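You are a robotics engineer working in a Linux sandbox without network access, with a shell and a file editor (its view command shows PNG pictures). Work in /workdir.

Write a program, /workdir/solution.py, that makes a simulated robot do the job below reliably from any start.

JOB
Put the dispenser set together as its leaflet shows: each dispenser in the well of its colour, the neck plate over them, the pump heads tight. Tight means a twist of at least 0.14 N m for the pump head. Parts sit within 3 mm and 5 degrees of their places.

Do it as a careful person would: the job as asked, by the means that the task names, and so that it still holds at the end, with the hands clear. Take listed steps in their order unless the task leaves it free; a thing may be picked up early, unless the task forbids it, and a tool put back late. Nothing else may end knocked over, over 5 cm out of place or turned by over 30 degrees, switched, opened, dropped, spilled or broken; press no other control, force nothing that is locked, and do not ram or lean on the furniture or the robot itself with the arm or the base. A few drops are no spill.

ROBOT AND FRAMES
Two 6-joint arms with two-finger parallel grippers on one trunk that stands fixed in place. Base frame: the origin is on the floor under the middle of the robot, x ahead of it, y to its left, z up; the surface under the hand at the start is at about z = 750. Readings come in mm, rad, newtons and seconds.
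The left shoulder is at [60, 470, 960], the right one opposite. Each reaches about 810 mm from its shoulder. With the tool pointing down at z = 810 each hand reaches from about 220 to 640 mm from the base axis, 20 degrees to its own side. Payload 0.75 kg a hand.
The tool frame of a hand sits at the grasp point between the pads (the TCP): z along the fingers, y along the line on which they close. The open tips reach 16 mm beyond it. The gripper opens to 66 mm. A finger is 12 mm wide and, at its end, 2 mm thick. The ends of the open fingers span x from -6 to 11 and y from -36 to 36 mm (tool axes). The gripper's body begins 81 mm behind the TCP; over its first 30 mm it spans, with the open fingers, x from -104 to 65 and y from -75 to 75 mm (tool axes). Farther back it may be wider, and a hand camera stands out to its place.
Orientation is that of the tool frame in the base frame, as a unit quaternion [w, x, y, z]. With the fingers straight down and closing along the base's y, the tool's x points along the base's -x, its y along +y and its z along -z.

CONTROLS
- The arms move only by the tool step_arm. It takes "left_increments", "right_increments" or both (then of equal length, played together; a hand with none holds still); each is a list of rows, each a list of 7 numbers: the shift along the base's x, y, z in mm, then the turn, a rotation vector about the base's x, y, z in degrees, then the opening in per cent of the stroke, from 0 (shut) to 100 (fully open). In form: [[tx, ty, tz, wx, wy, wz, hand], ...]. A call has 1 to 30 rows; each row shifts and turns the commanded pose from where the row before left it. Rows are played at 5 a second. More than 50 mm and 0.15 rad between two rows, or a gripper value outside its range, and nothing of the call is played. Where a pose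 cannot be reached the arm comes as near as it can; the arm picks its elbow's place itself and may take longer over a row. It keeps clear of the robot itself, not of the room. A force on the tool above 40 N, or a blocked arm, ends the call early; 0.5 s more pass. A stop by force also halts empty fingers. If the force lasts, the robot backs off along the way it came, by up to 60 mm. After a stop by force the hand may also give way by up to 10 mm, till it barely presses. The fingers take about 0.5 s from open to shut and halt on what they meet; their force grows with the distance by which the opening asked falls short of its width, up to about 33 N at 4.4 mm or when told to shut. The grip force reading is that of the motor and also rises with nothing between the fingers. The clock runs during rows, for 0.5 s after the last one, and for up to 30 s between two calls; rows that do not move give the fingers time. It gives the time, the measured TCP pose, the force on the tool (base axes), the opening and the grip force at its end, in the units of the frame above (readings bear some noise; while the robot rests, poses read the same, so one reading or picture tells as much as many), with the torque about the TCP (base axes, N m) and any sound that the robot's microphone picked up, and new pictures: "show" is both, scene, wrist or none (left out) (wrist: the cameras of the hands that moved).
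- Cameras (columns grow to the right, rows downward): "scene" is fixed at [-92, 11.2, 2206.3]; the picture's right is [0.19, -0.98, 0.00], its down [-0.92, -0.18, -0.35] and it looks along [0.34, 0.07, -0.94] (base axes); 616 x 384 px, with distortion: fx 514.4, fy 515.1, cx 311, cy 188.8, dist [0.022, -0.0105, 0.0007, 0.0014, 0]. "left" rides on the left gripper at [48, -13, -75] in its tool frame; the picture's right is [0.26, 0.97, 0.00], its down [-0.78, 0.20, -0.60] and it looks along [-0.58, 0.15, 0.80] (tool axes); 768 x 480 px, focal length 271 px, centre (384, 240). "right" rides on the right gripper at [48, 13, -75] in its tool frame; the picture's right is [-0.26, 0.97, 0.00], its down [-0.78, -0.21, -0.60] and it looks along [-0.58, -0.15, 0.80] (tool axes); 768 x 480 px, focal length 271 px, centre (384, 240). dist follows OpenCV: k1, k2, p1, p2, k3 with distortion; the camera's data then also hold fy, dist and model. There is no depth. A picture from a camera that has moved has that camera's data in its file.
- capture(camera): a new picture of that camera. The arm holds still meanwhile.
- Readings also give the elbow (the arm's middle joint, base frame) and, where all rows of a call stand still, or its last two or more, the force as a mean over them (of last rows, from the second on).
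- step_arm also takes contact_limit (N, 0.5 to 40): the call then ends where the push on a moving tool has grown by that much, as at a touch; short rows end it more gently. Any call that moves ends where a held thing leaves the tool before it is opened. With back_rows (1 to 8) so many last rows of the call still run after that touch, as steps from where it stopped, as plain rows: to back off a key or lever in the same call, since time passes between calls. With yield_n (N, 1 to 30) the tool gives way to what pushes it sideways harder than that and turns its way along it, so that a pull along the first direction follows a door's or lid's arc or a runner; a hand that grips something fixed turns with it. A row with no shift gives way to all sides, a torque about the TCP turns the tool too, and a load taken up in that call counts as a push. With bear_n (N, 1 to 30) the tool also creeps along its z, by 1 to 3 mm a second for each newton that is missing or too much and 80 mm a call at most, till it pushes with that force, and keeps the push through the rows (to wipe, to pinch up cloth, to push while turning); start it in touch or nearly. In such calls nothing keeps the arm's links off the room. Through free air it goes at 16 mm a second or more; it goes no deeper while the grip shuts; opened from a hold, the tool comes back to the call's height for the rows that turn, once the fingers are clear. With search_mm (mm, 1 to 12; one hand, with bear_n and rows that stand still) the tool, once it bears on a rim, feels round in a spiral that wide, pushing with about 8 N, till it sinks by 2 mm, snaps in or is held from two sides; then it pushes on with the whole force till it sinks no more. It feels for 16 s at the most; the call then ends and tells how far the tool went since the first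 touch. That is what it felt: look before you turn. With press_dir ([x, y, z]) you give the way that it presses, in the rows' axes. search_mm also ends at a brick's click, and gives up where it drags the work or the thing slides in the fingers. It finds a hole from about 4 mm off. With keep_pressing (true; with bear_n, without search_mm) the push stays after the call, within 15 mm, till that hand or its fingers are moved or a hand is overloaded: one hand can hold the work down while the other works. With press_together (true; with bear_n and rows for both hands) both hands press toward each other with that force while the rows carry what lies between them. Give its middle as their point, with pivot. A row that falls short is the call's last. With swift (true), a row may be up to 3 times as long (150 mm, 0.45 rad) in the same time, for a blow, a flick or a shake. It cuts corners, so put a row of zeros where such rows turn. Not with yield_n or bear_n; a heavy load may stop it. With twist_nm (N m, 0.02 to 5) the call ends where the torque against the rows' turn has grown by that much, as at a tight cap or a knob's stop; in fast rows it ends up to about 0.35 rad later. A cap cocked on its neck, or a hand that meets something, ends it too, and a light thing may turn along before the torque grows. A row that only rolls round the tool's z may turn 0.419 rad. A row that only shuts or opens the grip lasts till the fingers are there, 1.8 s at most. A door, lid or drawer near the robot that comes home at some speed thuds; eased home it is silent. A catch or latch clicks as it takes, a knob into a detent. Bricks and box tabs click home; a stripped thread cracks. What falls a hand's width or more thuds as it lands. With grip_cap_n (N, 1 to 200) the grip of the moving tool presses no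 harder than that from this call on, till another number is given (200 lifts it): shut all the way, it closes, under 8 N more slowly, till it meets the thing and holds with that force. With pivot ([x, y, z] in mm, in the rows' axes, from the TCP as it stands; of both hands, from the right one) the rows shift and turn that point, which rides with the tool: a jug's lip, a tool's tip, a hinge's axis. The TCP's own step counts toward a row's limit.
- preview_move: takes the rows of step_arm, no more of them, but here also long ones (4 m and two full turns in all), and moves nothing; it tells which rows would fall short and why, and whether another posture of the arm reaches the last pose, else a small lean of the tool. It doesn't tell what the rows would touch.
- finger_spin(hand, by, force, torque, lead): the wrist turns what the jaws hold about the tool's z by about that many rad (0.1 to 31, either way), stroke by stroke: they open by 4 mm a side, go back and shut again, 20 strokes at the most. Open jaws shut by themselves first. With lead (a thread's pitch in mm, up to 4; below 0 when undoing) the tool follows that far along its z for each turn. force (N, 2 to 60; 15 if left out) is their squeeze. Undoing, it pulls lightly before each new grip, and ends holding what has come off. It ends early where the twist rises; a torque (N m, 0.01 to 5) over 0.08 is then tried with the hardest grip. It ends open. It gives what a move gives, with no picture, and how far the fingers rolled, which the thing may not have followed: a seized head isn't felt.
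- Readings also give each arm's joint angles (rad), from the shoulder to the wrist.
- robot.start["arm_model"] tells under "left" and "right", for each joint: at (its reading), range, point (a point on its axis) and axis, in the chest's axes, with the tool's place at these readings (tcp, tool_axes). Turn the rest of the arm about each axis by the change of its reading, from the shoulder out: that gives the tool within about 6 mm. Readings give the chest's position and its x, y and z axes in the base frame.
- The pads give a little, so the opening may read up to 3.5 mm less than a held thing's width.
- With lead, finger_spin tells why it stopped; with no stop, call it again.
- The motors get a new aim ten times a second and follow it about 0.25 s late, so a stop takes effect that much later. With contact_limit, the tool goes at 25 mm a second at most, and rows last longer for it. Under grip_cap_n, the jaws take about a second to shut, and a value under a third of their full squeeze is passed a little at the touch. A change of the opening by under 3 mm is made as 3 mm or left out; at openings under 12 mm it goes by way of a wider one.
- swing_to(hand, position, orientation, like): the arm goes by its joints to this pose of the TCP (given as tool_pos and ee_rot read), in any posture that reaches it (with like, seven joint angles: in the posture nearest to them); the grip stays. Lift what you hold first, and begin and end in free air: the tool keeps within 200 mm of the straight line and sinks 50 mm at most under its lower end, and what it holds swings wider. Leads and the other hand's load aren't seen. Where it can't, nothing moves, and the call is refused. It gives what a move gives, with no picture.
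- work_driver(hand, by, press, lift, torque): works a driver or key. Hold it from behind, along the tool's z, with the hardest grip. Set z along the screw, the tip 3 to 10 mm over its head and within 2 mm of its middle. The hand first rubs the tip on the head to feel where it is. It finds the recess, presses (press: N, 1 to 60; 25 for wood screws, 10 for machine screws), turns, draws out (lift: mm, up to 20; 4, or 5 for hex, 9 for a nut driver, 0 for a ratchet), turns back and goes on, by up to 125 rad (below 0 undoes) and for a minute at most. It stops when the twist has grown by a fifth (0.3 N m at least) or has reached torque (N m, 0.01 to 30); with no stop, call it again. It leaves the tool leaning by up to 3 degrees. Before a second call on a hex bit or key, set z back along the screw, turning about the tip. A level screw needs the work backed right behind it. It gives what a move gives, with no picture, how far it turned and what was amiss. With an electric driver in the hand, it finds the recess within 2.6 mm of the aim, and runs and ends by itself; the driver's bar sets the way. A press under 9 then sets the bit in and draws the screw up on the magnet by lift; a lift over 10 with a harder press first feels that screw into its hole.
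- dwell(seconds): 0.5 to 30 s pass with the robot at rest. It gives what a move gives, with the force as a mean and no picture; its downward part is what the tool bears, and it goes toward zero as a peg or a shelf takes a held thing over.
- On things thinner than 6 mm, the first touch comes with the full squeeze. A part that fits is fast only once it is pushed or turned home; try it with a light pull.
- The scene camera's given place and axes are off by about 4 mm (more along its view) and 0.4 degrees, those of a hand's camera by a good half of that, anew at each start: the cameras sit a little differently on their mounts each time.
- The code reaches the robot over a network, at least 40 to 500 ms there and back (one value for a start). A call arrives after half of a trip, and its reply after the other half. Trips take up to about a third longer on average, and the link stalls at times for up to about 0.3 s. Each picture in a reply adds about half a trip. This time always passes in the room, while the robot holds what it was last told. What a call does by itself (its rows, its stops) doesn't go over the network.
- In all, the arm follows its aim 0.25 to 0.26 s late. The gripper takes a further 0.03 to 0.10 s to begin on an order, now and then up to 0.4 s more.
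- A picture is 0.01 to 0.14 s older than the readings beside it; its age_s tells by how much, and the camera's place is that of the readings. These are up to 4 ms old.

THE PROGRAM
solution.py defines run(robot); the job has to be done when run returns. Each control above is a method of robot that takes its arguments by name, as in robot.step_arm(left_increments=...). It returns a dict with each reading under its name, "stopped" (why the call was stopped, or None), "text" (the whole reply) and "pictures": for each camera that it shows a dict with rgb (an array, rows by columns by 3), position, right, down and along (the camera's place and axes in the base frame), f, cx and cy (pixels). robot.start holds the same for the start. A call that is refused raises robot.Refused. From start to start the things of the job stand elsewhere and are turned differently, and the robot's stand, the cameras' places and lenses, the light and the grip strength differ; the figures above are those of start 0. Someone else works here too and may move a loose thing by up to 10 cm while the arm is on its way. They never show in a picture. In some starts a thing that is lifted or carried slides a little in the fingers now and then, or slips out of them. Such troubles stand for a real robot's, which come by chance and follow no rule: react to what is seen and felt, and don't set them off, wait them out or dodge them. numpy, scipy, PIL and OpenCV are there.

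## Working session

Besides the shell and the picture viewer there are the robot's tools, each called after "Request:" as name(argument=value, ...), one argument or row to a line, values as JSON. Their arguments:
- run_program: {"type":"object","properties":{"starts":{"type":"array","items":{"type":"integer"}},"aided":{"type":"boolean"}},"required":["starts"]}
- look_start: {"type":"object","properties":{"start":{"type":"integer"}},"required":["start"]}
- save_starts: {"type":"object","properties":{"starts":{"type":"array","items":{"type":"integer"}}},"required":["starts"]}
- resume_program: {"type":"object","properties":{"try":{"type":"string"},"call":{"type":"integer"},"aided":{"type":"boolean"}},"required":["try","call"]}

Start 0 reads:
time_s: 0.0
left_tool_pos: [337.1, 103.7, 1031.5]
left_ee_rot: [-0.004, 0.003, 1.0, 0.006]
left_contact_force: [0.5, -0.4, -0.3]
left_ft_torque: [0.01, 0.03, 0.02]
left_opening: 65.9
left_gripper_force: 0.1
left_joint angles: [0.923, 0.365, 0.0, 1.164, 0.0, 1.628, 0.918]
left_elbow: [157.9, 339.9, 1219.1]
right_tool_pos: [332.3, -117.6, 1047.1]
right_ee_rot: [-0.004, -0.002, 1.0, -0.007]
right_contact_force: [-0.1, 0.1, 0.6]
right_ft_torque: [0.03, -0.02, 0.02]
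right_opening: 65.9
right_gripper_force: 0.1
right_joint angles: [0.915, 0.314, 0.0, 1.19, 0.0, 1.653, 0.909]
right_elbow: [151.0, -351.8, 1227.0]
chest position: [0.2, -0.0, 960.0]
chest axes: [[1.0, -0.0002, 0.0], [0.0002, 1.0, 0.0], [0.0, 0.0, 1.0]]
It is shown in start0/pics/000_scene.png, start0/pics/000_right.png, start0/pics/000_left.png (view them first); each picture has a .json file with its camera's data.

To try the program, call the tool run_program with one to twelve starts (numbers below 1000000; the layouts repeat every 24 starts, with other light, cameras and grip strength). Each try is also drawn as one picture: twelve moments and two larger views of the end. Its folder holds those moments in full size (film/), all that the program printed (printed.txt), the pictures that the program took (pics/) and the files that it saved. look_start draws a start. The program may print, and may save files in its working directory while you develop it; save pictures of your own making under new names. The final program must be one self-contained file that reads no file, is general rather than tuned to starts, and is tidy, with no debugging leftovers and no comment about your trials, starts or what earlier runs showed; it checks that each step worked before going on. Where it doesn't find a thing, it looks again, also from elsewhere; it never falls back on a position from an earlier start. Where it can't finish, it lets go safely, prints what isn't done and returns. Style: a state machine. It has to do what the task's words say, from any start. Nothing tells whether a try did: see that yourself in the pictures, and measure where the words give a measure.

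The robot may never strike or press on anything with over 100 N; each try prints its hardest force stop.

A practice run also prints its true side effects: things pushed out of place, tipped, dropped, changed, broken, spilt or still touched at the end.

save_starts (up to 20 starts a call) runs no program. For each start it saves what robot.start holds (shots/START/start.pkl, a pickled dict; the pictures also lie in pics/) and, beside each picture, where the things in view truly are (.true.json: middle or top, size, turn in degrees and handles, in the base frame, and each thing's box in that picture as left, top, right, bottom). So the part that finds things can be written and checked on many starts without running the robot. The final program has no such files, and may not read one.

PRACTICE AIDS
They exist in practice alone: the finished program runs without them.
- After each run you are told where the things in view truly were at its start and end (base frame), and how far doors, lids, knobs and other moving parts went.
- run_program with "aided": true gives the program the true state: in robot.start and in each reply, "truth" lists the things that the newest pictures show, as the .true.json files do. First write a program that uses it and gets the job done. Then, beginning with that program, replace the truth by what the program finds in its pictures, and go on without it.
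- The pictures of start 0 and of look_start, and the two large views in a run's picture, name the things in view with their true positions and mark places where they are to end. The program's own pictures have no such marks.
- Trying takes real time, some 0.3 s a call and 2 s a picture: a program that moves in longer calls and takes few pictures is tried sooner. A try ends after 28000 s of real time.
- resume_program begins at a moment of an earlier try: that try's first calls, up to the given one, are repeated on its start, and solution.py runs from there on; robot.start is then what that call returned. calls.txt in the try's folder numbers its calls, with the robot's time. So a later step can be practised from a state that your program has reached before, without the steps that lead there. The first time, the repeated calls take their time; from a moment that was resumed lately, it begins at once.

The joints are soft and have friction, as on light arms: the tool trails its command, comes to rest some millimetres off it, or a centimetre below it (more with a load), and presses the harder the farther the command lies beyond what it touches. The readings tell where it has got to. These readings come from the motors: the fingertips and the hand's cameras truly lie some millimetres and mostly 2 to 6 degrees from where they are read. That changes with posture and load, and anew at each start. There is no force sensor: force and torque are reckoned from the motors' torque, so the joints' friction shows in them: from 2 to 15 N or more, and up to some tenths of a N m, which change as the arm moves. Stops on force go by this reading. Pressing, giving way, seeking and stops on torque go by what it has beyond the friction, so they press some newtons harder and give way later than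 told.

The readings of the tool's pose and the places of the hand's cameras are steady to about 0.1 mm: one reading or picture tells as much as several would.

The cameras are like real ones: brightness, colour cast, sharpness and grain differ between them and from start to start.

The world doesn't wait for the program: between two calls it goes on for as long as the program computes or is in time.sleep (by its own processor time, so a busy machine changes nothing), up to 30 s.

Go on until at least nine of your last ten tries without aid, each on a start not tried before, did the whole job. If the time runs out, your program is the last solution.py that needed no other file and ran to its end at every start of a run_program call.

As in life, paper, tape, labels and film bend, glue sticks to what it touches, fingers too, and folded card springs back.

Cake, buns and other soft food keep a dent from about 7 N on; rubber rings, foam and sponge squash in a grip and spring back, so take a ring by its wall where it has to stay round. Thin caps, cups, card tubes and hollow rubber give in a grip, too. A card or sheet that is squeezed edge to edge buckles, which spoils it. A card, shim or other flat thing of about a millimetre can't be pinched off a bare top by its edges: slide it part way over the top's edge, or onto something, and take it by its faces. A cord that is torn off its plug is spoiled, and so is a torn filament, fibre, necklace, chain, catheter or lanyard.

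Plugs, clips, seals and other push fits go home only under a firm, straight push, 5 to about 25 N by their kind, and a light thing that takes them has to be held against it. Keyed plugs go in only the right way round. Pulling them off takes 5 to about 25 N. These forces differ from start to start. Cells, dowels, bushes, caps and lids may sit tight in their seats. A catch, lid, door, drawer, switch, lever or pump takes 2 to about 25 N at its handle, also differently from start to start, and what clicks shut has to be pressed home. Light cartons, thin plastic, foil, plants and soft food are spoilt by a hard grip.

```bash
cd /workdir; ls -laR . | head -60; cat start0/pics/*.json; nproc; python3 -V
```

```text
.:
total 16
drwxr-xr-x  4 agent agent 4096 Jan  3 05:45 .
drwxr-xr-x 22 root  root  4096 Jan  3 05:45 ..
drwxr-xr-x  2 agent agent 4096 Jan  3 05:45 pics
drwxr-xr-x  3 agent agent 4096 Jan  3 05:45 start0

./pics:
total 8
drwxr-xr-x 2 agent agent 4096 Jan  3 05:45 .
drwxr-xr-x 4 agent agent 4096 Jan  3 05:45 ..

./start0:
total 12
drwxr-xr-x 3 agent agent 4096 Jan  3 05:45 .
drwxr-xr-x 4 agent agent 4096 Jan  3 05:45 ..
drwxr-xr-x 2 agent agent 4096 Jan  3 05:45 pics

./start0/pics:
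total 1356
drwxr-xr-x 2 agent agent   4096 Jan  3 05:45 .
drwxr-xr-x 3 agent agent   4096 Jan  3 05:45 ..
-rw-r--r-- 1 agent agent    193 Jan  1  1970 000_left.json
-rw-r--r-- 1 agent agent 483787 Jan  1  1970 000_left.png
-rw-r--r-- 1 agent agent    199 Jan  1  1970 000_right.json
-rw-r--r-- 1 agent agent 506112 Jan  1  1970 000_right.png
-rw-r--r-- 1 agent agent    271 Jan  1  1970 000_scene.json
-rw-r--r-- 1 agent agent 369860 Jan  1  1970 000_scene.png
{"position": [289.9, 90.3, 1107.3], "right": [-0.252, 0.9676, 0.0151], "down": [0.7822, 0.1944, 0.5919], "along": [0.5699, 0.161, -0.8058], "f": 270.7, "cx": 384.0, "cy": 240.0, "age_s": 0.045}{"position": [285.6, -104.5, 1121.7], "right": [0.2514, 0.9678, -0.0153], "down": [0.7819, -0.1937, 0.5925], "along": [0.5704, -0.1609, -0.8054], "f": 270.7, "cx": 384.0, "cy": 240.0, "age_s": 0.043}{"position": [-92.0, 11.2, 2206.3], "right": [0.1881, -0.9822, 0.0], "down": [-0.921, -0.1764, -0.3474], "along": [0.3412, 0.0653, -0.9377], "f": 514.4, "cx": 311.0, "cy": 188.8, "fy": 515.1, "dist": [0.022, -0.0105, 0.0007, 0.0014, 0], "model": "radial", "age_s": 0.105}2
Python 3.13.15
```

View /workdir/start0/pics/000_scene.png

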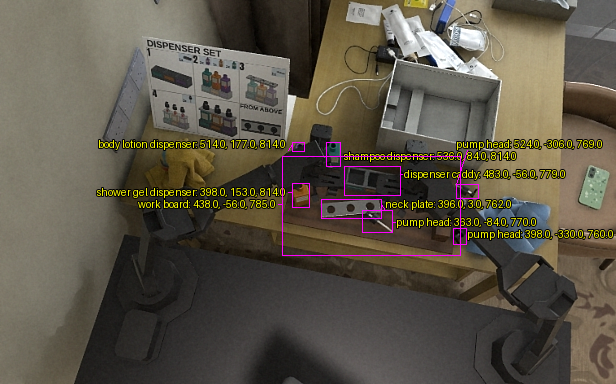

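View /workdir/start0/pics/000_right.png

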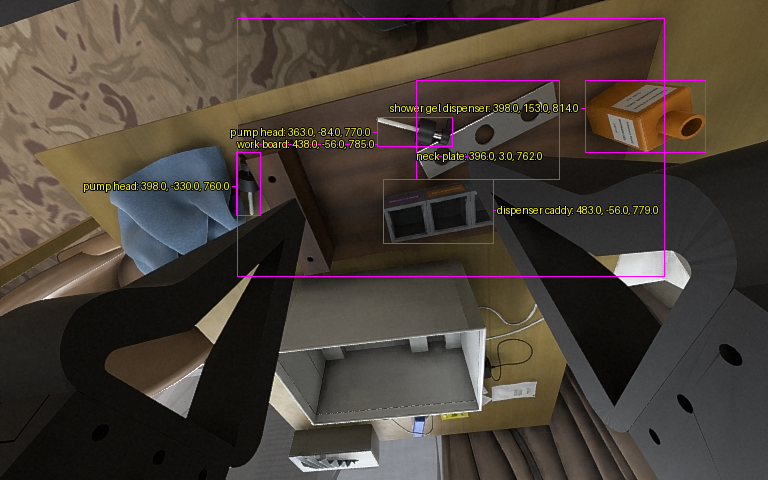

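View /workdir/start0/pics/000_left.png

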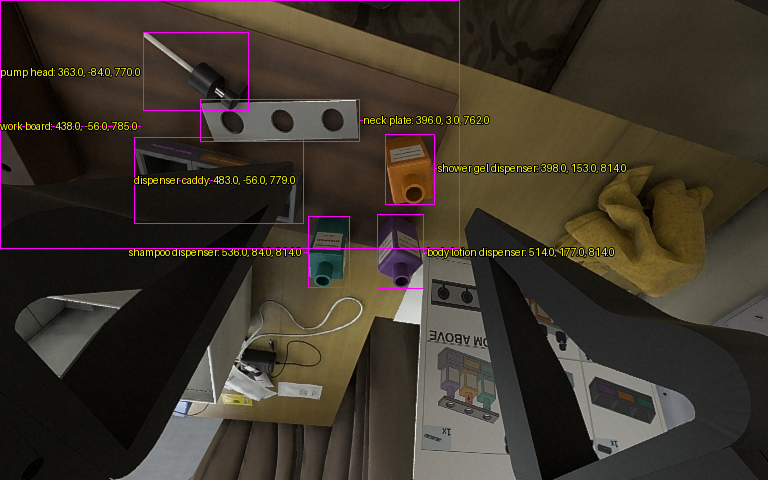

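Request:
save_starts(
  starts=[0,1,2,3,4,5,6,7,8,9,10,11,12,13,14,15,16,17,18,19],
)

```text
shots/0: start.pkl, pics/000_scene.true.json, pics/000_right.true.json, pics/000_left.true.json
shots/1: start.pkl, pics/000_scene.true.json, pics/000_right.true.json, pics/000_left.true.json
shots/2: start.pkl, pics/000_scene.true.json, pics/000_right.true.json, pics/000_left.true.json
shots/3: start.pkl, pics/000_scene.true.json, pics/000_right.true.json, pics/000_left.true.json
shots/4: start.pkl, pics/000_scene.true.json, pics/000_right.true.json, pics/000_left.true.json
shots/5: start.pkl, pics/000_scene.true.json, pics/000_right.true.json, pics/000_left.true.json
shots/6: start.pkl, pics/000_scene.true.json, pics/000_right.true.json, pics/000_left.true.json
shots/7: start.pkl, pics/000_scene.true.json, pics/000_right.true.json, pics/000_left.true.json
shots/8: start.pkl, pics/000_scene.true.json, pics/000_right.true.json, pics/000_left.true.json
shots/9: start.pkl, pics/000_scene.true.json, pics/000_right.true.json, pics/000_left.true.json
shots/10: start.pkl, pics/000_scene.true.json, pics/000_right.true.json, pics/000_left.true.json
shots/11: start.pkl, pics/000_scene.true.json, pics/000_right.true.json, pics/000_left.true.json
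shots/12: start.pkl, pics/000_scene.true.json, pics/000_right.true.json, pics/000_left.true.json
shots/13: start.pkl, pics/000_scene.true.json, pics/000_right.true.json, pics/000_left.true.json
shots/14: start.pkl, pics/000_scene.true.json, pics/000_right.true.json, pics/000_left.true.json
shots/15: start.pkl, pics/000_scene.true.json, pics/000_right.true.json, pics/000_left.true.json
shots/16: start.pkl, pics/000_scene.true.json, pics/000_right.true.json, pics/000_left.true.json
shots/17: start.pkl, pics/000_scene.true.json, pics/000_right.true.json, pics/000_left.true.json
shots/18: start.pkl, pics/000_scene.true.json, pics/000_right.true.json, pics/000_left.true.json
shots/19: start.pkl, pics/000_scene.true.json, pics/000_right.true.json, pics/000_left.true.json
```

Request:
save_starts(
  starts=[20,21,22,23],
)

```text
shots/20: start.pkl, pics/000_scene.true.json, pics/000_right.true.json, pics/000_left.true.json
shots/21: start.pkl, pics/000_scene.true.json, pics/000_right.true.json, pics/000_left.true.json
shots/22: start.pkl, pics/000_scene.true.json, pics/000_right.true.json, pics/000_left.true.json
shots/23: start.pkl, pics/000_scene.true.json, pics/000_right.true.json, pics/000_left.true.json
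```

```bash
cd /workdir; ls shots/0/pics; cat shots/0/pics/000_scene.true.json; echo; python3 -c "
import pickle
d=pickle.load(open('shots/0/start.pkl','rb'))
for k,v in d.items():
    if k=='pictures':
        for c,p in v.items():
            print(c,{a:(b if a!='rgb' else b.shape) for a,b in p.items()})
    else: print(k,':',v)
"; pip list 2>/dev/null
```

```text
000_left.json
000_left.png
000_left.true.json
000_right.json
000_right.png
000_right.true.json
000_scene.json
000_scene.png
000_scene.true.json
{"time_s": 0.0, "things": [{"name": "dispenser caddy", "centre": [483.0, -56.0, 779.0], "size": [174.0, 58.0, 42.0], "yaw": -90.0, "tilt": 0, "foot_top_z": [758.0, 800.0], "box": [344, 166, 400, 195]}, {"name": "shampoo dispenser", "centre": [536.0, 84.0, 814.0], "size": [44.0, 44.0, 112.0], "yaw": -171.0, "tilt": 0, "foot_top_z": [758.0, 870.0], "box": [326, 142, 340, 166]}, {"name": "shower gel dispenser", "centre": [398.0, 153.0, 814.0], "size": [44.0, 44.0, 112.0], "yaw": 25.0, "tilt": 0, "foot_top_z": [758.0, 870.0], "box": [292, 183, 309, 207]}, {"name": "body lotion dispenser", "centre": [514.0, 177.0, 814.0], "size": [44.0, 44.0, 112.0], "yaw": -18.0, "tilt": 0, "foot_top_z": [758.0, 870.0], "box": [292, 142, 304, 151]}, {"name": "neck plate", "centre": [396.0, 3.0, 762.0], "size": [174.0, 42.0, 8.0], "yaw": -74.0, "tilt": 0, "foot_top_z": [758.0, 766.0], "box": [321, 199, 381, 218]}, {"name": "pump head", "centre": [398.0, -330.0, 760.0], "size": [30.0, 39.0, 92.0], "yaw": -110.0, "tilt": 82, "foot_top_z": [729.0, 791.0], "box": [453, 228, 466, 244]}, {"name": "pump head", "centre": [363.0, -84.0, 770.0], "size": [30.0, 39.0, 92.0], "yaw": 159.0, "tilt": 86, "foot_top_z": [743.0, 796.0], "box": [362, 210, 392, 232]}, {"name": "pump head", "centre": [524.0,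 -306.0, 769.0], "size": [30.0, 39.0, 92.0], "yaw": 160.0, "tilt": 90, "foot_top_z": [744.0, 793.0], "box": [456, 184, 478, 198]}, {"name": "work board", "centre": [438.0, -56.0, 785.0], "size": [500.0, 240.0, 70.0], "yaw": -90.0, "tilt": 0, "foot_top_z": [750.0, 820.0], "box": [282, 156, 460, 255]}]}
stopped : None
text : time_s: 0.0
left_tool_pos: [337.1, 103.7, 1031.5]
left_ee_rot: [-0.004, 0.003, 1.0, 0.006]
left_contact_force: [0.5, -0.4, -0.3]
left_ft_torque: [0.01, 0.03, 0.02]
left_opening: 65.9
left_gripper_force: 0.1
left_joint angles: [0.923, 0.365, 0.0, 1.164, 0.0, 1.628, 0.918]
left_elbow: [157.9, 339.9, 1219.1]
right_tool_pos: [332.3, -117.6, 1047.1]
right_ee_rot: [-0.004, -0.002, 1.0, -0.007]
right_contact_force: [-0.1, 0.1, 0.6]
right_ft_torque: [0.03, -0.02, 0.02]
right_opening: 65.9
right_gripper_force: 0.1
right_joint angles: [0.915, 0.314, 0.0, 1.19, 0.0, 1.653, 0.909]
right_elbow: [151.0, -351.8, 1227.0]
chest position: [0.2, -0.0, 960.0]
chest axes: [[1.0, -0.0002, 0.0], [0.0002, 1.0, 0.0], [0.0, 0.0, 1.0]]
time_s : 0.0
left_tool_pos : [337.1, 103.7, 1031.5]
left_ee_rot : [-0.004, 0.003, 1.0, 0.006]
left_contact_force : [0.5, -0.4, -0.3]
left_ft_torque : [0.01, 0.03, 0.02]
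left_opening : 65.9
left_gripper_force : 0.1
left_joint angles : [0.923, 0.365, 0.0, 1.164, 0.0, 1.628, 0.918]
left_elbow : [157.9, 339.9, 1219.1]
right_tool_pos : [332.3, -117.6, 1047.1]
right_ee_rot : [-0.004, -0.002, 1.0, -0.007]
right_contact_force : [-0.1, 0.1, 0.6]
right_ft_torque : [0.03, -0.02, 0.02]
right_opening : 65.9
right_gripper_force : 0.1
right_joint angles : [0.915, 0.314, 0.0, 1.19, 0.0, 1.653, 0.909]
right_elbow : [151.0, -351.8, 1227.0]
chest position : [0.2, -0.0, 960.0]
chest axes : [[1.0, -0.0002, 0.0], [0.0002, 1.0, 0.0], [0.0, 0.0, 1.0]]
scene {'position': array([ -92. ,   11.2, 2206.3]), 'right': array([ 0.1881, -0.9822,  0.    ]), 'down': array([-0.921 , -0.1764, -0.3474]), 'along': array([ 0.3412,  0.0653, -0.9377]), 'f': 514.4, 'cx': 311.0, 'cy': 188.8, 'fy': 515.1, 'dist': array([ 0.022 , -0.0105,  0.0007,  0.0014,  0.    ]), 'model': 'radial', 'age_s': 0.105, 'rgb': (384, 616, 3)}
right {'position': array([ 285.6, -104.5, 1121.7]), 'right': array([ 0.2514,  0.9678, -0.0153]), 'down': array([ 0.7819, -0.1937,  0.5925]), 'along': array([ 0.5704, -0.1609, -0.8054]), 'f': 270.7, 'cx': 384.0, 'cy': 240.0, 'age_s': 0.043, 'rgb': (480, 768, 3)}
left {'position': array([ 289.9,   90.3, 1107.3]), 'right': array([-0.252 ,  0.9676,  0.0151]), 'down': array([0.7822, 0.1944, 0.5919]), 'along': array([ 0.5699,  0.161 , -0.8058]), 'f': 270.7, 'cx': 384.0, 'cy': 240.0, 'age_s': 0.045, 'rgb': (480, 768, 3)}
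arm_model : {'left': {'at': [0.92328, 0.36565, 0.0, 1.16413, 0.00035, 1.62839, 0.91735], 'range': [[-3.05433, 3.05433], [-1.81514, 1.22173], [0.0, 0.0], [0.03491, 3.10669], [-3.05433, 3.05433], [-1.8326, 2.19911], [-3.05433, 3.05433]], 'point': [[60.0, 470.0, -48.1], [60.0, 470.0, 0.0], [60.0, 470.0, 0.0], [158.2, 340.1, 258.9], [278.8, 180.7, 267.1], [339.0, 101.0, 271.2], [338.0, 102.4, 166.5]], 'axis': [[0.0, 0.0, -1.0], [0.7976, 0.6032, 0.0], [0.0, 0.0, 0.0], [0.7976, 0.6032, 0.0], [-0.6027, 0.7969, -0.0411], [0.7976, 0.6032, -0.0003], [0.0102, -0.013, 0.9999]], 'slides': [False, False, False, False, False, False, False], 'tcp': [337.1, 103.6, 71.5], 'tool_axes': [[-0.9999, 0.0051, 0.0095], [0.0052, 0.9999, 0.013], [-0.0094, 0.013, -0.9999]]}, 'right': {'at': [0.91368, 0.31433, 0.0, 1.19049, -0.00087, 1.6537, 0.90949], 'range': [[-3.05433, 3.05433], [-1.81514, 1.22173], [0.0, 0.0], [0.03491, 3.10669], [-3.05433, 3.05433], [-1.8326, 2.19911], [-3.05433, 3.05433]], 'point': [[60.0, -470.0, -48.0], [60.0, -470.0, 0.0], [60.0, -470.0, 0.0], [151.2, -351.7, 266.9], [273.1, -193.7, 280.1], [334.1, -114.7, 286.7], [333.1, -116.2, 182.0]], 'axis': [[0.0, 0.0, 1.0], [-0.7918, 0.6108, 0.0], [0.0, 0.0, 0.0], [-0.7918, 0.6108, 0.0], [0.6095, 0.7901, 0.066], [-0.7918, 0.6108, -0.0009], [-0.0096, -0.0138, -0.9999]], 'slides': [False, False, False, False, False, False, False], 'tcp': [332.2, -117.5, 87.0], 'tool_axes': [[-1.0, -0.0033, 0.0088], [-0.0034, 0.9999, -0.0138], [-0.0088, -0.0138, -0.9999]]}}
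```

Request:
look_start(
  start=1,
)

```text
time_s: 0.0
left_tool_pos: [348.4, 230.8, 1055.3]
left_ee_rot: [-0.005, 0.002, 1.0, 0.005]
left_contact_force: [-0.5, 0.2, 0.7]
left_ft_torque: [0.0, -0.01, -0.01]
left_opening: 66.0
left_gripper_force: 0.1
left_joint angles: [0.693, 0.061, 0.0, 1.513, 0.0, 1.585, 0.689]
left_elbow: [120.0, 419.9, 1256.2]
right_tool_pos: [348.9, -50.1, 1022.5]
right_ee_rot: [-0.005, -0.001, 1.0, -0.008]
right_contact_force: [0.1, 0.0, -0.6]
right_ft_torque: [0.01, -0.03, -0.03]
right_opening: 66.0
right_gripper_force: 0.1
right_joint angles: [0.969, 0.595, 0.0, 0.817, 0.0, 1.749, 0.965]
right_elbow: [183.0, -290.9, 1174.9]
chest position: [0.1, 0.1, 960.1]
chest axes: [[1.0, -0.0002, 0.0], [0.0002, 1.0, 0.0], [0.0, 0.0, 1.0]]
pictures: runs/003_start1/pics/000_scene.png, runs/003_start1/pics/000_right.png, runs/003_start1/pics/000_left.png
```

```bash
cd /workdir; python3 -c "
import json,pickle
for s in range(24):
    th={}
    for c in ['scene','left','right']:
        for t in json.load(open(f'shots/{s}/pics/000_{c}.true.json'))['things']:
            th[(t['name'],tuple(t['centre']))]=t
    d=pickle.load(open(f'shots/{s}/start.pkl','rb'))
    print('---',s,d['left_tool_pos'],d['right_tool_pos'],d['pictures']['scene']['position'],d['pictures']['scene']['f'],d['chest position'],d['pictures']['left']['f'], d['pictures']['scene']['rgb'].shape)
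    for k in sorted(th):
        t=th[k]; print('  ',t['name'].ljust(22),t['centre'],t['size'],t['yaw'],t['tilt'],t['foot_top_z'],{a:b for a,b in t.items() if a not in ('name','centre','size','yaw','tilt','foot_top_z','box')} or '')
"
```

```text
--- 0 [337.1, 103.7, 1031.5] [332.3, -117.6, 1047.1] [ -92.    11.2 2206.3] 514.4 [0.2, -0.0, 960.0] 270.7 (384, 616, 3)
   body lotion dispenser  [514.0, 177.0, 814.0] [44.0, 44.0, 112.0] -18.0 0 [758.0, 870.0] 
   dispenser caddy        [483.0, -56.0, 779.0] [174.0, 58.0, 42.0] -90.0 0 [758.0, 800.0] 
   neck plate             [396.0, 3.0, 762.0] [174.0, 42.0, 8.0] -74.0 0 [758.0, 766.0] 
   pump head              [363.0, -84.0, 770.0] [30.0, 39.0, 92.0] 159.0 86 [743.0, 796.0] 
   pump head              [398.0, -330.0, 760.0] [30.0, 39.0, 92.0] -110.0 82 [729.0, 791.0] 
   pump head              [524.0, -306.0, 769.0] [30.0, 39.0, 92.0] 160.0 90 [744.0, 793.0] 
   shampoo dispenser      [536.0, 84.0, 814.0] [44.0, 44.0, 112.0] -171.0 0 [758.0, 870.0] 
   shower gel dispenser   [398.0, 153.0, 814.0] [44.0, 44.0, 112.0] 25.0 0 [758.0, 870.0] 
   work board             [438.0, -56.0, 785.0] [500.0, 240.0, 70.0] -90.0 0 [750.0, 820.0] 
--- 1 [348.4, 230.8, 1055.3] [348.9, -50.1, 1022.5] [-620.7 -647.9 1241.5] 514.4 [0.1, 0.1, 960.1] 270.7 (384, 616, 3)Traceback (most recent call last):
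  File "<string>", line 11, in <module>
    t=th[k]; print('  ',t['name'].ljust(22),t['centre'],t['size'],t['yaw'],t['tilt'],t['foot_top_z'],{a:b for a,b in t.items() if a not in ('name','centre','size','yaw','tilt','foot_top_z','box')} or '')
                                                        ~^^^^^^^^
KeyError: 'size'
```

```bash
cd /workdir; mkdir -p tmp; python3 -c "
from PIL import Image
for k in range(4):
    im=Image.new('RGB',(616*3,384*2))
    for i in range(6):
        im.paste(Image.open(f'shots/{k*6+i}/pics/000_scene.png'),(616*(i%3),384*(i//3)))
    im.save(f'tmp/sc{k}.png')
"
```

```text
(no output)
```

View /workdir/tmp/sc0.png

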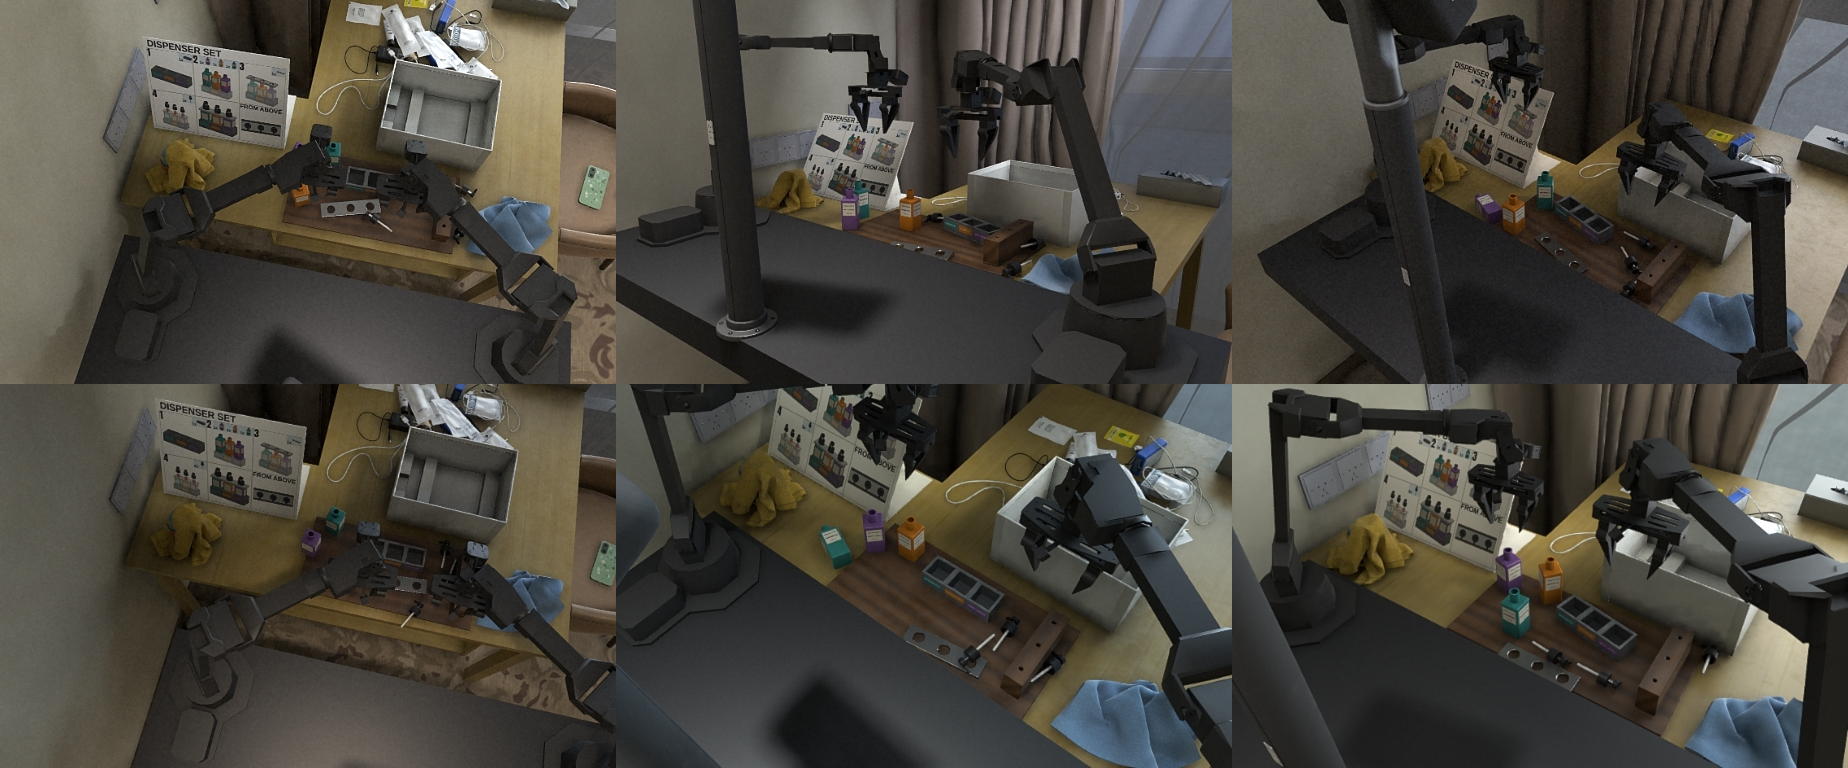

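```bash
cd /workdir; python3 -c "
import json,pickle
for s in range(24):
    th={}
    for c in ['scene','left','right']:
        for t in json.load(open(f'shots/{s}/pics/000_{c}.true.json'))['things']:
            th[(t['name'],tuple(t.get('centre',[0])))]=t
    d=pickle.load(open(f'shots/{s}/start.pkl','rb'))
    print('---',s,d['left_tool_pos'],d['right_tool_pos'],d['pictures']['scene']['position'],d['pictures']['scene']['f'],d['pictures']['left']['f'])
    for k in sorted(th):
        t=th[k]
        if 'size' not in t: print('   ',t); continue
        print('  ',t['name'][:11].ljust(11),*[int(v) for v in t['centre']],'yaw',int(t['yaw']),'tilt',t['tilt'], [int(v) for v in t['size']] if s in(1,2,3,4) else '')
" | head -150
```

```text
--- 0 [337.1, 103.7, 1031.5] [332.3, -117.6, 1047.1] [ -92.    11.2 2206.3] 514.4 270.7
   body lotion 514 177 814 yaw -18 tilt 0 
   dispenser c 483 -56 779 yaw -90 tilt 0 
   neck plate  396 3 762 yaw -74 tilt 0 
   pump head   363 -84 770 yaw 159 tilt 86 
   pump head   398 -330 760 yaw -110 tilt 82 
   pump head   524 -306 769 yaw 160 tilt 90 
   shampoo dis 536 84 814 yaw -171 tilt 0 
   shower gel  398 153 814 yaw 25 tilt 0 
   work board  438 -56 785 yaw -90 tilt 0 
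--- 1 [348.4, 230.8, 1055.3] [348.9, -50.1, 1022.5] [-620.7 -647.9 1241.5] 514.4 270.7
    {'name': 'blue towel', 'centre': [437.0, -312.0, 771.0], 'corners': [[520.0, -291.0, 755.0], [335.0, -194.0, 753.0], [349.0, -361.0, 753.0], [504.0, -418.0, 764.0]], 'top_z': 822.0, 'own_corners': [[443.0, -267.0, 753.0], [511.0, -379.0, 753.0], [442.0, -430.0, 758.0], [334.0, -227.0, 754.0]], 'lies_open': 0.29, 'box': [153, 113, 296, 261]}
   body lotion 357 340 814 yaw 35 tilt 0 [44, 44, 112]
   dispenser c 499 27 779 yaw -105 tilt 0 [174, 58, 42]
   neck plate  327 77 761 yaw -81 tilt 12 [174, 42, 8]
   pump head   378 -172 764 yaw -109 tilt 93 [30, 39, 92]
   pump head   501 -137 774 yaw 65 tilt 97 [30, 39, 92]
   pump head   529 154 774 yaw 154 tilt 99 [30, 39, 92]
   shampoo dis 458 405 806 yaw 174 tilt 0 [44, 44, 112]
   shower gel  449 200 814 yaw -176 tilt 0 [44, 44, 112]
   white box   712 -50 825 yaw -93 tilt 0 [314, 234, 150]
   work board  452 100 785 yaw -90 tilt 0 [500, 240, 70]
--- 2 [403.2, 339.6, 1060.4] [342.5, -81.6, 982.0] [-519.3 -483.1 1674.5] 514.4 270.7
    {'name': 'blue towel', 'centre': [337.0, -362.0, 771.0], 'corners': [[420.0, -341.0, 755.0], [235.0, -244.0, 753.0], [249.0, -411.0, 753.0], [404.0, -468.0, 764.0]], 'top_z': 822.0, 'own_corners': [[343.0, -317.0, 753.0], [411.0, -429.0, 753.0], [342.0, -480.0, 758.0], [234.0, -277.0, 754.0]], 'lies_open': 0.29, 'box': [54, 46, 240, 255]}
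   body lotion 280 357 772 yaw -20 tilt 90 [44, 44, 112]
   dispenser c 395 105 779 yaw -103 tilt 0 [174, 58, 42]
   dispenser s 526 559 883 yaw -90 tilt 0 [420, 193, 265]
   neck plate  264 85 762 yaw 75 tilt 0 [174, 42, 8]
   pump head   276 -127 771 yaw -92 tilt 90 [30, 39, 92]
   pump head   347 -71 770 yaw -36 tilt 90 [30, 39, 92]
   pump head   427 -52 770 yaw -3 tilt 90 [30, 39, 92]
   shampoo dis 404 243 814 yaw 35 tilt 0 [44, 44, 112]
   shower gel  269 244 814 yaw -91 tilt 0 [44, 44, 112]
   white box   612 -100 825 yaw -93 tilt 0 [314, 234, 150]
   work board  347 47 785 yaw -91 tilt 0 [500, 240, 70]
    {'name': 'yellow t-shirt', 'centre': [323.0, 624.0, 784.0], 'corners': [[419.0, 670.0, 753.0], [288.0, 738.0, 758.0], [238.0, 560.0, 759.0], [385.0, 542.0, 764.0]], 'top_z': 866.0, 'own_corners': [[227.0, 592.0, 753.0], [319.0, 589.0, 751.0], [392.0, 552.0, 754.0], [289.0, 719.0, 751.0]], 'lies_open': 0.23, 'neck': [418.0, 664.0, 761.0]}
--- 3 [317.0, 156.6, 1050.2] [344.8, -72.1, 1005.9] [ -44.3  184.3 2175.3] 514.4 270.7
    {'name': 'blue towel', 'centre': [487.0, -312.0, 771.0], 'corners': [[570.0, -291.0, 755.0], [385.0, -194.0, 753.0], [399.0, -361.0, 753.0], [554.0, -418.0, 764.0]], 'top_z': 822.0, 'own_corners': [[493.0, -267.0, 753.0], [561.0, -379.0, 753.0], [492.0, -430.0, 758.0], [384.0, -227.0, 754.0]], 'lies_open': 0.29, 'box': [191, 175, 326, 317]}
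   body lotion 505 310 814 yaw -105 tilt 0 [44, 44, 112]
   dispenser c 534 69 779 yaw -91 tilt 0 [174, 58, 42]
   neck plate  454 47 762 yaw 94 tilt 0 [174, 42, 8]
   pump head   368 -6 770 yaw 60 tilt 90 [30, 39, 92]
   pump head   513 -103 775 yaw -146 tilt 99 [30, 39, 92]
   pump head   566 -71 774 yaw 64 tilt 99 [30, 39, 92]
   shampoo dis 587 257 814 yaw -17 tilt 0 [44, 44, 112]
   shower gel  444 183 814 yaw -155 tilt 0 [44, 44, 112]
   work board  489 70 785 yaw -91 tilt 0 [500, 240, 70]
--- 4 [360.0, 211.9, 1047.0] [319.8, -148.6, 1048.4] [-181.4 -281.9 1670.3] 514.4 270.7
    {'name': 'blue towel', 'centre': [337.0, -362.0, 771.0], 'corners': [[420.0, -341.0, 755.0], [235.0, -244.0, 753.0], [249.0, -411.0, 753.0], [404.0, -468.0, 764.0]], 'top_z': 822.0, 'own_corners': [[343.0, -317.0, 753.0], [411.0, -429.0, 753.0], [342.0, -480.0, 758.0], [234.0, -277.0, 754.0]], 'lies_open': 0.29, 'box': [161, 45, 311, 229]}
   body lotion 365 290 814 yaw 45 tilt 0 [44, 44, 112]
   dispenser c 374 52 779 yaw -90 tilt 0 [174, 58, 42]
   dispenser s 535 535 883 yaw -90 tilt 0 [420, 193, 265]
   neck plate  237 0 762 yaw 98 tilt 0 [174, 42, 8]
   pump head   270 -61 781 yaw -121 tilt 97 [30, 39, 92]
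   pump head   319 -182 775 yaw 30 tilt 99 [30, 39, 92]
   pump head   338 -76 770 yaw 91 tilt 90 [30, 39, 92]
   shampoo dis 302 363 772 yaw -116 tilt 90 [44, 44, 112]
   shower gel  399 210 814 yaw 0 tilt 0 [44, 44, 112]
   white box   612 -100 825 yaw -93 tilt 0 [314, 234, 150]
   work board  329 53 785 yaw -90 tilt 0 [500, 240, 70]
--- 5 [377.1, 177.7, 982.5] [333.5, -113.7, 1023.8] [-315.1 -361.3 1570.1] 514.4 270.7
    {'name': 'blue towel', 'centre': [337.0, -412.0, 771.0], 'corners': [[420.0, -391.0, 755.0], [235.0, -294.0, 753.0], [249.0, -461.0, 753.0], [404.0, -518.0, 764.0]], 'top_z': 822.0, 'own_corners': [[343.0, -367.0, 753.0], [411.0, -479.0, 753.0], [342.0, -530.0, 758.0], [234.0, -327.0, 754.0]], 'lies_open': 0.29, 'box': [67, 46, 238, 236]}
   body lotion 413 207 814 yaw 162 tilt 0 
   dispenser c 387 -34 779 yaw -103 tilt 0 
   dispenser s 535 485 883 yaw -90 tilt 0 
   neck plate  242 18 762 yaw -90 tilt 0 
   pump head   283 14 769 yaw -5 tilt 85 
   pump head   285 -96 770 yaw -3 tilt 90 
   pump head   436 -260 767 yaw 40 tilt 99 
   shampoo dis 307 115 814 yaw 89 tilt 0 
   shower gel  435 108 814 yaw -132 tilt 0 
    {'name': 'thick USB cable', 'centre': [720.0, 66.0, 759.0], 'corners': [[841.0, -46.0, 780.0], [638.0, 218.0, 752.0], [593.0, 190.0, 752.0], [770.0, -108.0, 753.0]], 'top_z': 789.0}
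   white box   612 -150 825 yaw -93 tilt 0 
   work board  352 0 785 yaw -90 tilt 0 
    {'name': 'yellow t-shirt', 'centre': [323.0, 574.0, 784.0], 'corners': [[419.0, 620.0, 753.0], [288.0, 688.0, 758.0], [238.0, 510.0, 759.0], [385.0, 492.0, 764.0]], 'top_z': 866.0, 'own_corners': [[227.0, 542.0, 753.0], [319.0, 539.0, 751.0], [392.0, 502.0, 754.0], [289.0, 669.0, 751.0]], 'lies_open': 0.23, 'neck': [418.0, 614.0, 761.0]}
--- 6 [324.0, 263.4, 1095.4] [345.8, -64.0, 1014.4] [ -92.  -221.4 1593.2] 418.4 270.7
    {'name': 'blue towel', 'centre': [387.0, -362.0, 771.0], 'corners': [[470.0, -341.0, 755.0], [285.0, -244.0, 753.0], [299.0, -411.0, 753.0], [454.0, -468.0, 764.0]], 'top_z': 822.0, 'own_corners': [[393.0, -317.0, 753.0], [461.0, -429.0, 753.0], [392.0, -480.0, 758.0], [284.0, -277.0, 754.0]], 'lies_open': 0.29, 'box': [116, 76, 267, 245]}
   body lotion 500 277 814 yaw 84 tilt 0 
   dispenser c 447 50 779 yaw -90 tilt 0 
   neck plate  350 39 762 yaw -90 tilt 0 
   pump head   273 -129 770 yaw 141 tilt 90 
   pump head   365 88 770 yaw 89 tilt 90 
   pump head   439 -91 770 yaw 65 tilt 90 
   shampoo dis 587 147 772 yaw -43 tilt 90 
   shower gel  329 205 814 yaw 71 tilt 0 
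   white box   662 -100 825 yaw -93 tilt 0 
   work board  402 50 785 yaw -90 tilt 0 
--- 7 [352.3, 223.2, 1016.5] [340.5, -87.6, 981.2] [-112.  -544.2 1434.2] 514.4 270.7
    {'name': 'blue towel', 'centre': [437.0, -362.0, 771.0], 'corners': [[520.0, -341.0, 755.0], [335.0, -244.0, 753.0], [349.0, -411.0, 753.0], [504.0, -468.0, 764.0]], 'top_z': 822.0, 'own_corners': [[443.0, -317.0, 753.0], [511.0, -429.0, 753.0], [442.0, -480.0, 758.0], [334.0, -277.0, 754.0]], 'lies_open': 0.29, 'box': [114, 149, 268, 298]}
   body lotion 428 176 814 yaw -82 tilt 0 
   dispenser c 522 115 779 yaw -74 tilt 0 
   neck plate  419 48 762 yaw 89 tilt 0 
   pump head   330 -155 767 yaw -90 tilt 99 
   pump head   457 -225 761 yaw -113 tilt 86 
   pump head   473 -53 770 yaw 177 tilt 90 
   shampoo dis 333 142 814 yaw -136 tilt 0 
   shower gel  391 368 772 yaw -54 tilt 90 
   white box   712 -100 825 yaw -93 tilt 0 
   work board  452 50 785 yaw -90 tilt 0 
--- 8 [273.9, 91.7, 1052.5] [370.8, -190.6, 1022.2] [-257.2 -378.4 1442.6] 514.4 270.7
    {'name': 'blue towel', 'centre': [387.0, -462.0, 771.0], 'corners': [[470.0, -441.0, 755.0], [285.0, -344.0, 753.0], [299.0, -511.0, 753.0], [454.0, -568.0, 764.0]], 'top_z': 822.0, 'own_corners': [[393.0, -417.0, 753.0], [461.0, -529.0, 753.0], [392.0, -580.0, 758.0], [284.0, -377.0, 754.0]], 'lies_open': 0.29, 'box': [79, 30, 254, 222]}
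   body lotion 359 151 814 yaw 148 tilt 0 
   dispenser c 430 -44 779 yaw -91 tilt 0 
   neck plate  306 1 762 yaw 100 tilt 0 
   pump head   330 -266 814 yaw 169 tilt 1 
   pump head   369 -66 770 yaw -3 tilt 90 
   pump head   381 -201 774 yaw 61 tilt 99 
   shampoo dis 437 89 814 yaw 93 tilt 0 
   shower gel  567 59 772 yaw -44 tilt 90 
   white box   662 -200 825 yaw -93 tilt 0 
   work board  385 -43 785 yaw -91 tilt 0 
--- 9 [344.0, 237.0, 1057.3] [335.3, -107.6, 1035.2] [-265.2 -352.1 1517.7] 514.4 270.7
    {'name': 'blue towel', 'centre': [387.0, -362.0, 771.0], 'corners': [[470.0, -341.0, 755.0], [285.0, -244.0, 753.0], [299.0, -411.0, 753.0], [454.0, -468.0, 764.0]], 'top_z': 822.0, 'own_corners': [[393.0, -317.0, 753.0], [461.0, -429.0, 753.0], [392.0, -480.0, 758.0], [284.0, -277.0, 754.0]], 'lies_open': 0.29, 'box': [147, 94, 293, 252]}
   body lotion 358 237 814 yaw -27 tilt 0 
   dispenser c 418 69 779 yaw 79 tilt 0 
   neck plate  332 -65 762 yaw 0 tilt 0 
   pump head   321 -88 784 yaw -110 tilt 114 
   pump head   349 -229 762 yaw -115 tilt 90 
   pump head   401 -123 771 yaw -109 tilt 91 
   shampoo dis 507 285 814 yaw -7 tilt 0 
   shower gel  361 360 772 yaw 74 tilt 90 
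   white box   662 -100 825 yaw -93 tilt 0 
   work board  402 50 785 yaw -90 tilt 0 
--- 10 [349.3, 322.1, 1011.3] [348.4, -52.3, 1035.4] [ -371.7 -1139.4  1599.7] 514.4 270.7
    {'name': 'blue towel', 'centre': [387.0, -312.0, 771.0], 'corners': [[470.0, -291.0, 755.0], [285.0, -194.0, 753.0], [299.0, -361.0, 753.0], [454.0, -418.0, 764.0]], 'top_z': 822.0, 'own_corners': [[393.0, -267.0, 753.0], [461.0, -379.0, 753.0], [392.0, -430.0, 758.0], [284.0, -227.0, 754.0]], 'lies_open': 0.29, 'box': [140, 71, 289, 246]}
   body lotion 405 317 814 yaw 82 tilt 0 
   dispenser c 407 159 779 yaw 33 tilt 0 
   dispenser s 575 594 883 yaw -90 tilt 0 
   neck plate  407 -43 762 yaw -14 tilt 0 
   pump head   274 -51 769 yaw -142 tilt 99 
   pump head   320 12 770 yaw -161 tilt 90 
   pump head   432 -172 765 yaw -97 tilt 95 
   shampoo dis 588 289 772 yaw -88 tilt 90 
   shower gel  296 349 814 yaw 78 tilt 0 
   white box   662 -50 825 yaw -93 tilt 0 
   work board  402 100 785 yaw -90 tilt 0 
    {'name': 'yellow t-shirt', 'centre': [373.0, 674.0, 784.0], 'corners': [[469.0, 720.0, 753.0], [338.0, 788.0, 758.0], [288.0, 610.0, 759.0], [435.0, 592.0, 764.0]], 'top_z': 866.0, 'own_corners': [[277.0, 642.0, 753.0], [369.0, 639.0, 751.0], [442.0, 602.0, 754.0], [339.0, 769.0, 751.0]], 'lies_open': 0.23, 'neck': [468.0, 714.0, 761.0]}
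--- 11 [299.1, 189.6, 1109.9] [335.6, -107.4, 1022.3] [ -26.3  184.6 1861. ] 514.4 270.7
    {'name': 'blue towel', 'centre': [337.0, -412.0, 771.0], 'corners': [[420.0, -391.0, 755.0], [235.0, -294.0, 753.0], [249.0, -461.0, 753.0], [404.0, -518.0, 764.0]], 'top_z': 822.0, 'own_corners': [[343.0, -367.0, 753.0], [411.0, -479.0, 753.0], [342.0, -530.0, 758.0], [234.0, -327.0, 754.0]], 'lies_open': 0.29, 'box': [46, 44, 224, 236]}
   body lotion 341 215 814 yaw 28 tilt 0 
   dispenser c 397 0 779 yaw -90 tilt 0 
   neck plate  249 -7 762 yaw 89 tilt 0 
   pump head   286 -272 763 yaw -109 tilt 92 
   pump head   290 60 770 yaw 86 tilt 90 
   pump head   341 -144 770 yaw 118 tilt 90 
   shampoo dis 537 54 772 yaw -6 tilt 90 
   shower gel  456 214 814 yaw 43 tilt 0 
   white box   612 -150 825 yaw -93 tilt 0 
   work board  352 0 785 yaw -90 tilt 0 
--- 12 [314.2, 162.1, 1037.5] [377.1, -176.7, 981.7] [-143.  -634.8 1248.1] 514.4 270.7Exception ignored on flushing sys.stdout:
BrokenPipeError: [Errno 32] Broken pipe
```

View /workdir/runs/003_start1/pics/000_left.png

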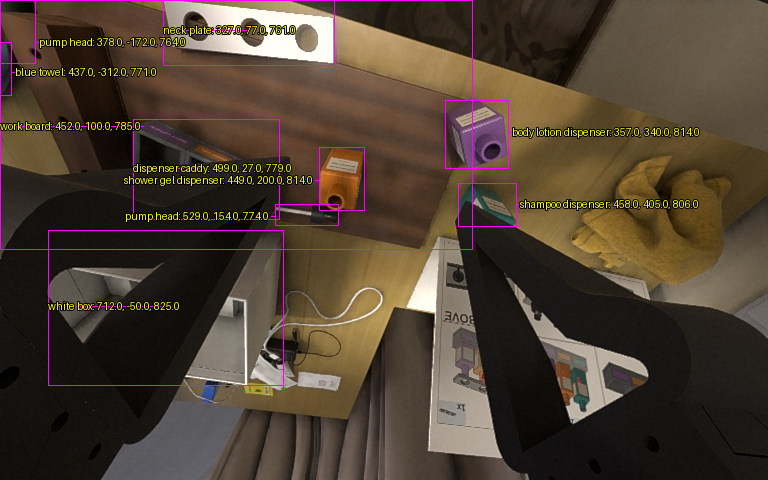

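```bash
cd /workdir; cat > tmp/tr.py <<'E'
import json,pickle
def truth(s):
    th={}
    for c in ['scene','left','right']:
        for t in json.load(open(f'/workdir/shots/{s}/pics/000_{c}.true.json'))['things']:
            th[(t['name'],tuple(t.get('centre',[0])))]=t
    return [th[k] for k in sorted(th)]
short={'body lotion dispenser':'pur','shampoo dispenser':'tea','shower gel dispenser':'ora','dispenser caddy':'CAD','neck plate':'PL','pump head':'p','work board':'B'}
if __name__=='__main__':
  import sys
  for s in map(int,sys.argv[1:]):
    print(s,' | '.join(f"{short[t['name']]} {int(t['centre'][0])},{int(t['centre'][1])},{int(t['centre'][2])} y{int(t['yaw'])}"+(f" t{t['tilt']}" if t['tilt'] else '') for t in truth(s) if t['name'] in short))
E
python3 tmp/tr.py $(seq 12 23)
```

```text
12 pur 510,134,814 y20 | CAD 447,0,779 y-90 | PL 339,-51,762 y-65 | p 282,-234,776 y172 t114 | p 372,-75,777 y50 t93 | p 423,-168,775 y-159 t99 | tea 377,190,814 y-119 | ora 286,132,814 y36 | B 402,0,785 y-90
13 pur 422,85,814 y-30 | CAD 397,-50,779 y-90 | PL 284,-127,762 y-85 | p 302,-224,778 y-101 t93 | p 327,-98,775 y-31 t99 | p 352,-155,770 y-14 t90 | tea 242,25,814 y1 | ora 316,158,814 y-149 | B 352,-50,785 y-90
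14 pur 354,191,814 y0 | CAD 397,-50,779 y-90 | PL 298,-189,762 y-2 | p 230,-115,770 y125 t90 | p 246,-231,784 y-150 t128 | p 370,-328,762 y-113 t90 | tea 342,117,814 y18 | ora 257,120,814 y-50 | B 352,-50,785 y-90
15 pur 477,303,812 y-45 t16 | CAD 424,36,779 y86 | PL 272,23,762 y99 | p 284,97,779 y-2 t103 | p 294,21,777 y16 t91 | p 299,-87,770 y-106 t88 | tea 242,178,814 y151 | ora 293,271,814 y-12 | B 335,82,785 y-91
16 pur 597,282,814 y162 | CAD 534,82,779 y-89 | PL 415,-6,762 y-47 | p 425,91,770 y-52 t90 | p 495,-191,762 y-104 t90 | p 496,-51,784 y-64 t115 | tea 505,208,814 y177 | ora 420,203,814 y-60 | B 489,81,785 y-89
17 pur 595,264,814 y132 | CAD 455,57,779 y-100 | PL 463,-90,762 y10 | p 358,108,765 y155 t95 | p 364,-167,766 y178 t100 | p 604,-83,770 y-4 t90 | tea 559,141,814 y-20 | ora 401,218,814 y-139 | B 502,50,785 y-90
18 pur 393,225,814 y-123 | CAD 397,0,779 y-90 | PL 280,-30,762 y-93 | p 235,-110,765 y-113 t96 | p 236,-169,770 y138 t90 | p 319,39,774 y169 t99 | tea 314,128,814 y97 | ora 254,230,814 y-154 | B 352,0,785 y-90
19 pur 413,294,814 y88 | CAD 423,72,779 y-96 | PL 310,74,762 y-113 | p 288,-182,770 y-150 t93 | p 358,-23,775 y-73 t101 | p 476,-108,773 y74 t95 | tea 505,199,814 y-48 | ora 339,214,814 y76 | B 402,50,785 y-90
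20 pur 487,134,814 y122 | CAD 491,-12,779 y-89 | PL 323,-51,761 y98 t13 | p 408,11,770 y-174 t90 | p 427,-242,813 y-124 t6 | p 445,-136,773 y-32 t95 | tea 622,144,772 y84 t90 | ora 379,103,814 y-61 | B 446,-12,785 y-89
21 pur 549,140,814 y-145 | CAD 486,-7,779 y119 | PL 345,-81,762 y-109 | p 337,-327,772 y-120 t99 | p 420,-176,770 y-65 t90 | p 525,-191,770 y63 t90 | tea 445,269,772 y144 t90 | ora 374,90,814 y18 | B 452,-50,785 y-90
22 pur 309,259,814 y151 | CAD 397,100,779 y-90 | PL 248,99,762 y-108 | p 252,90,782 y-35 t98 | p 424,-173,761 y-104 t83 | p 444,-52,770 y-105 t90 | tea 345,345,814 y147 | ora 537,249,772 y111 t90 | B 352,100,785 y-90
23 pur 386,259,772 y105 t90 | CAD 493,-33,779 y-54 | PL 382,-50,762 y-90 | p 332,-177,770 y70 t90 | p 468,-196,770 y89 t90 | p 541,-347,766 y117 t99 | tea 467,194,814 y157 | ora 382,100,814 y-177 | B 452,-50,785 y-90
```

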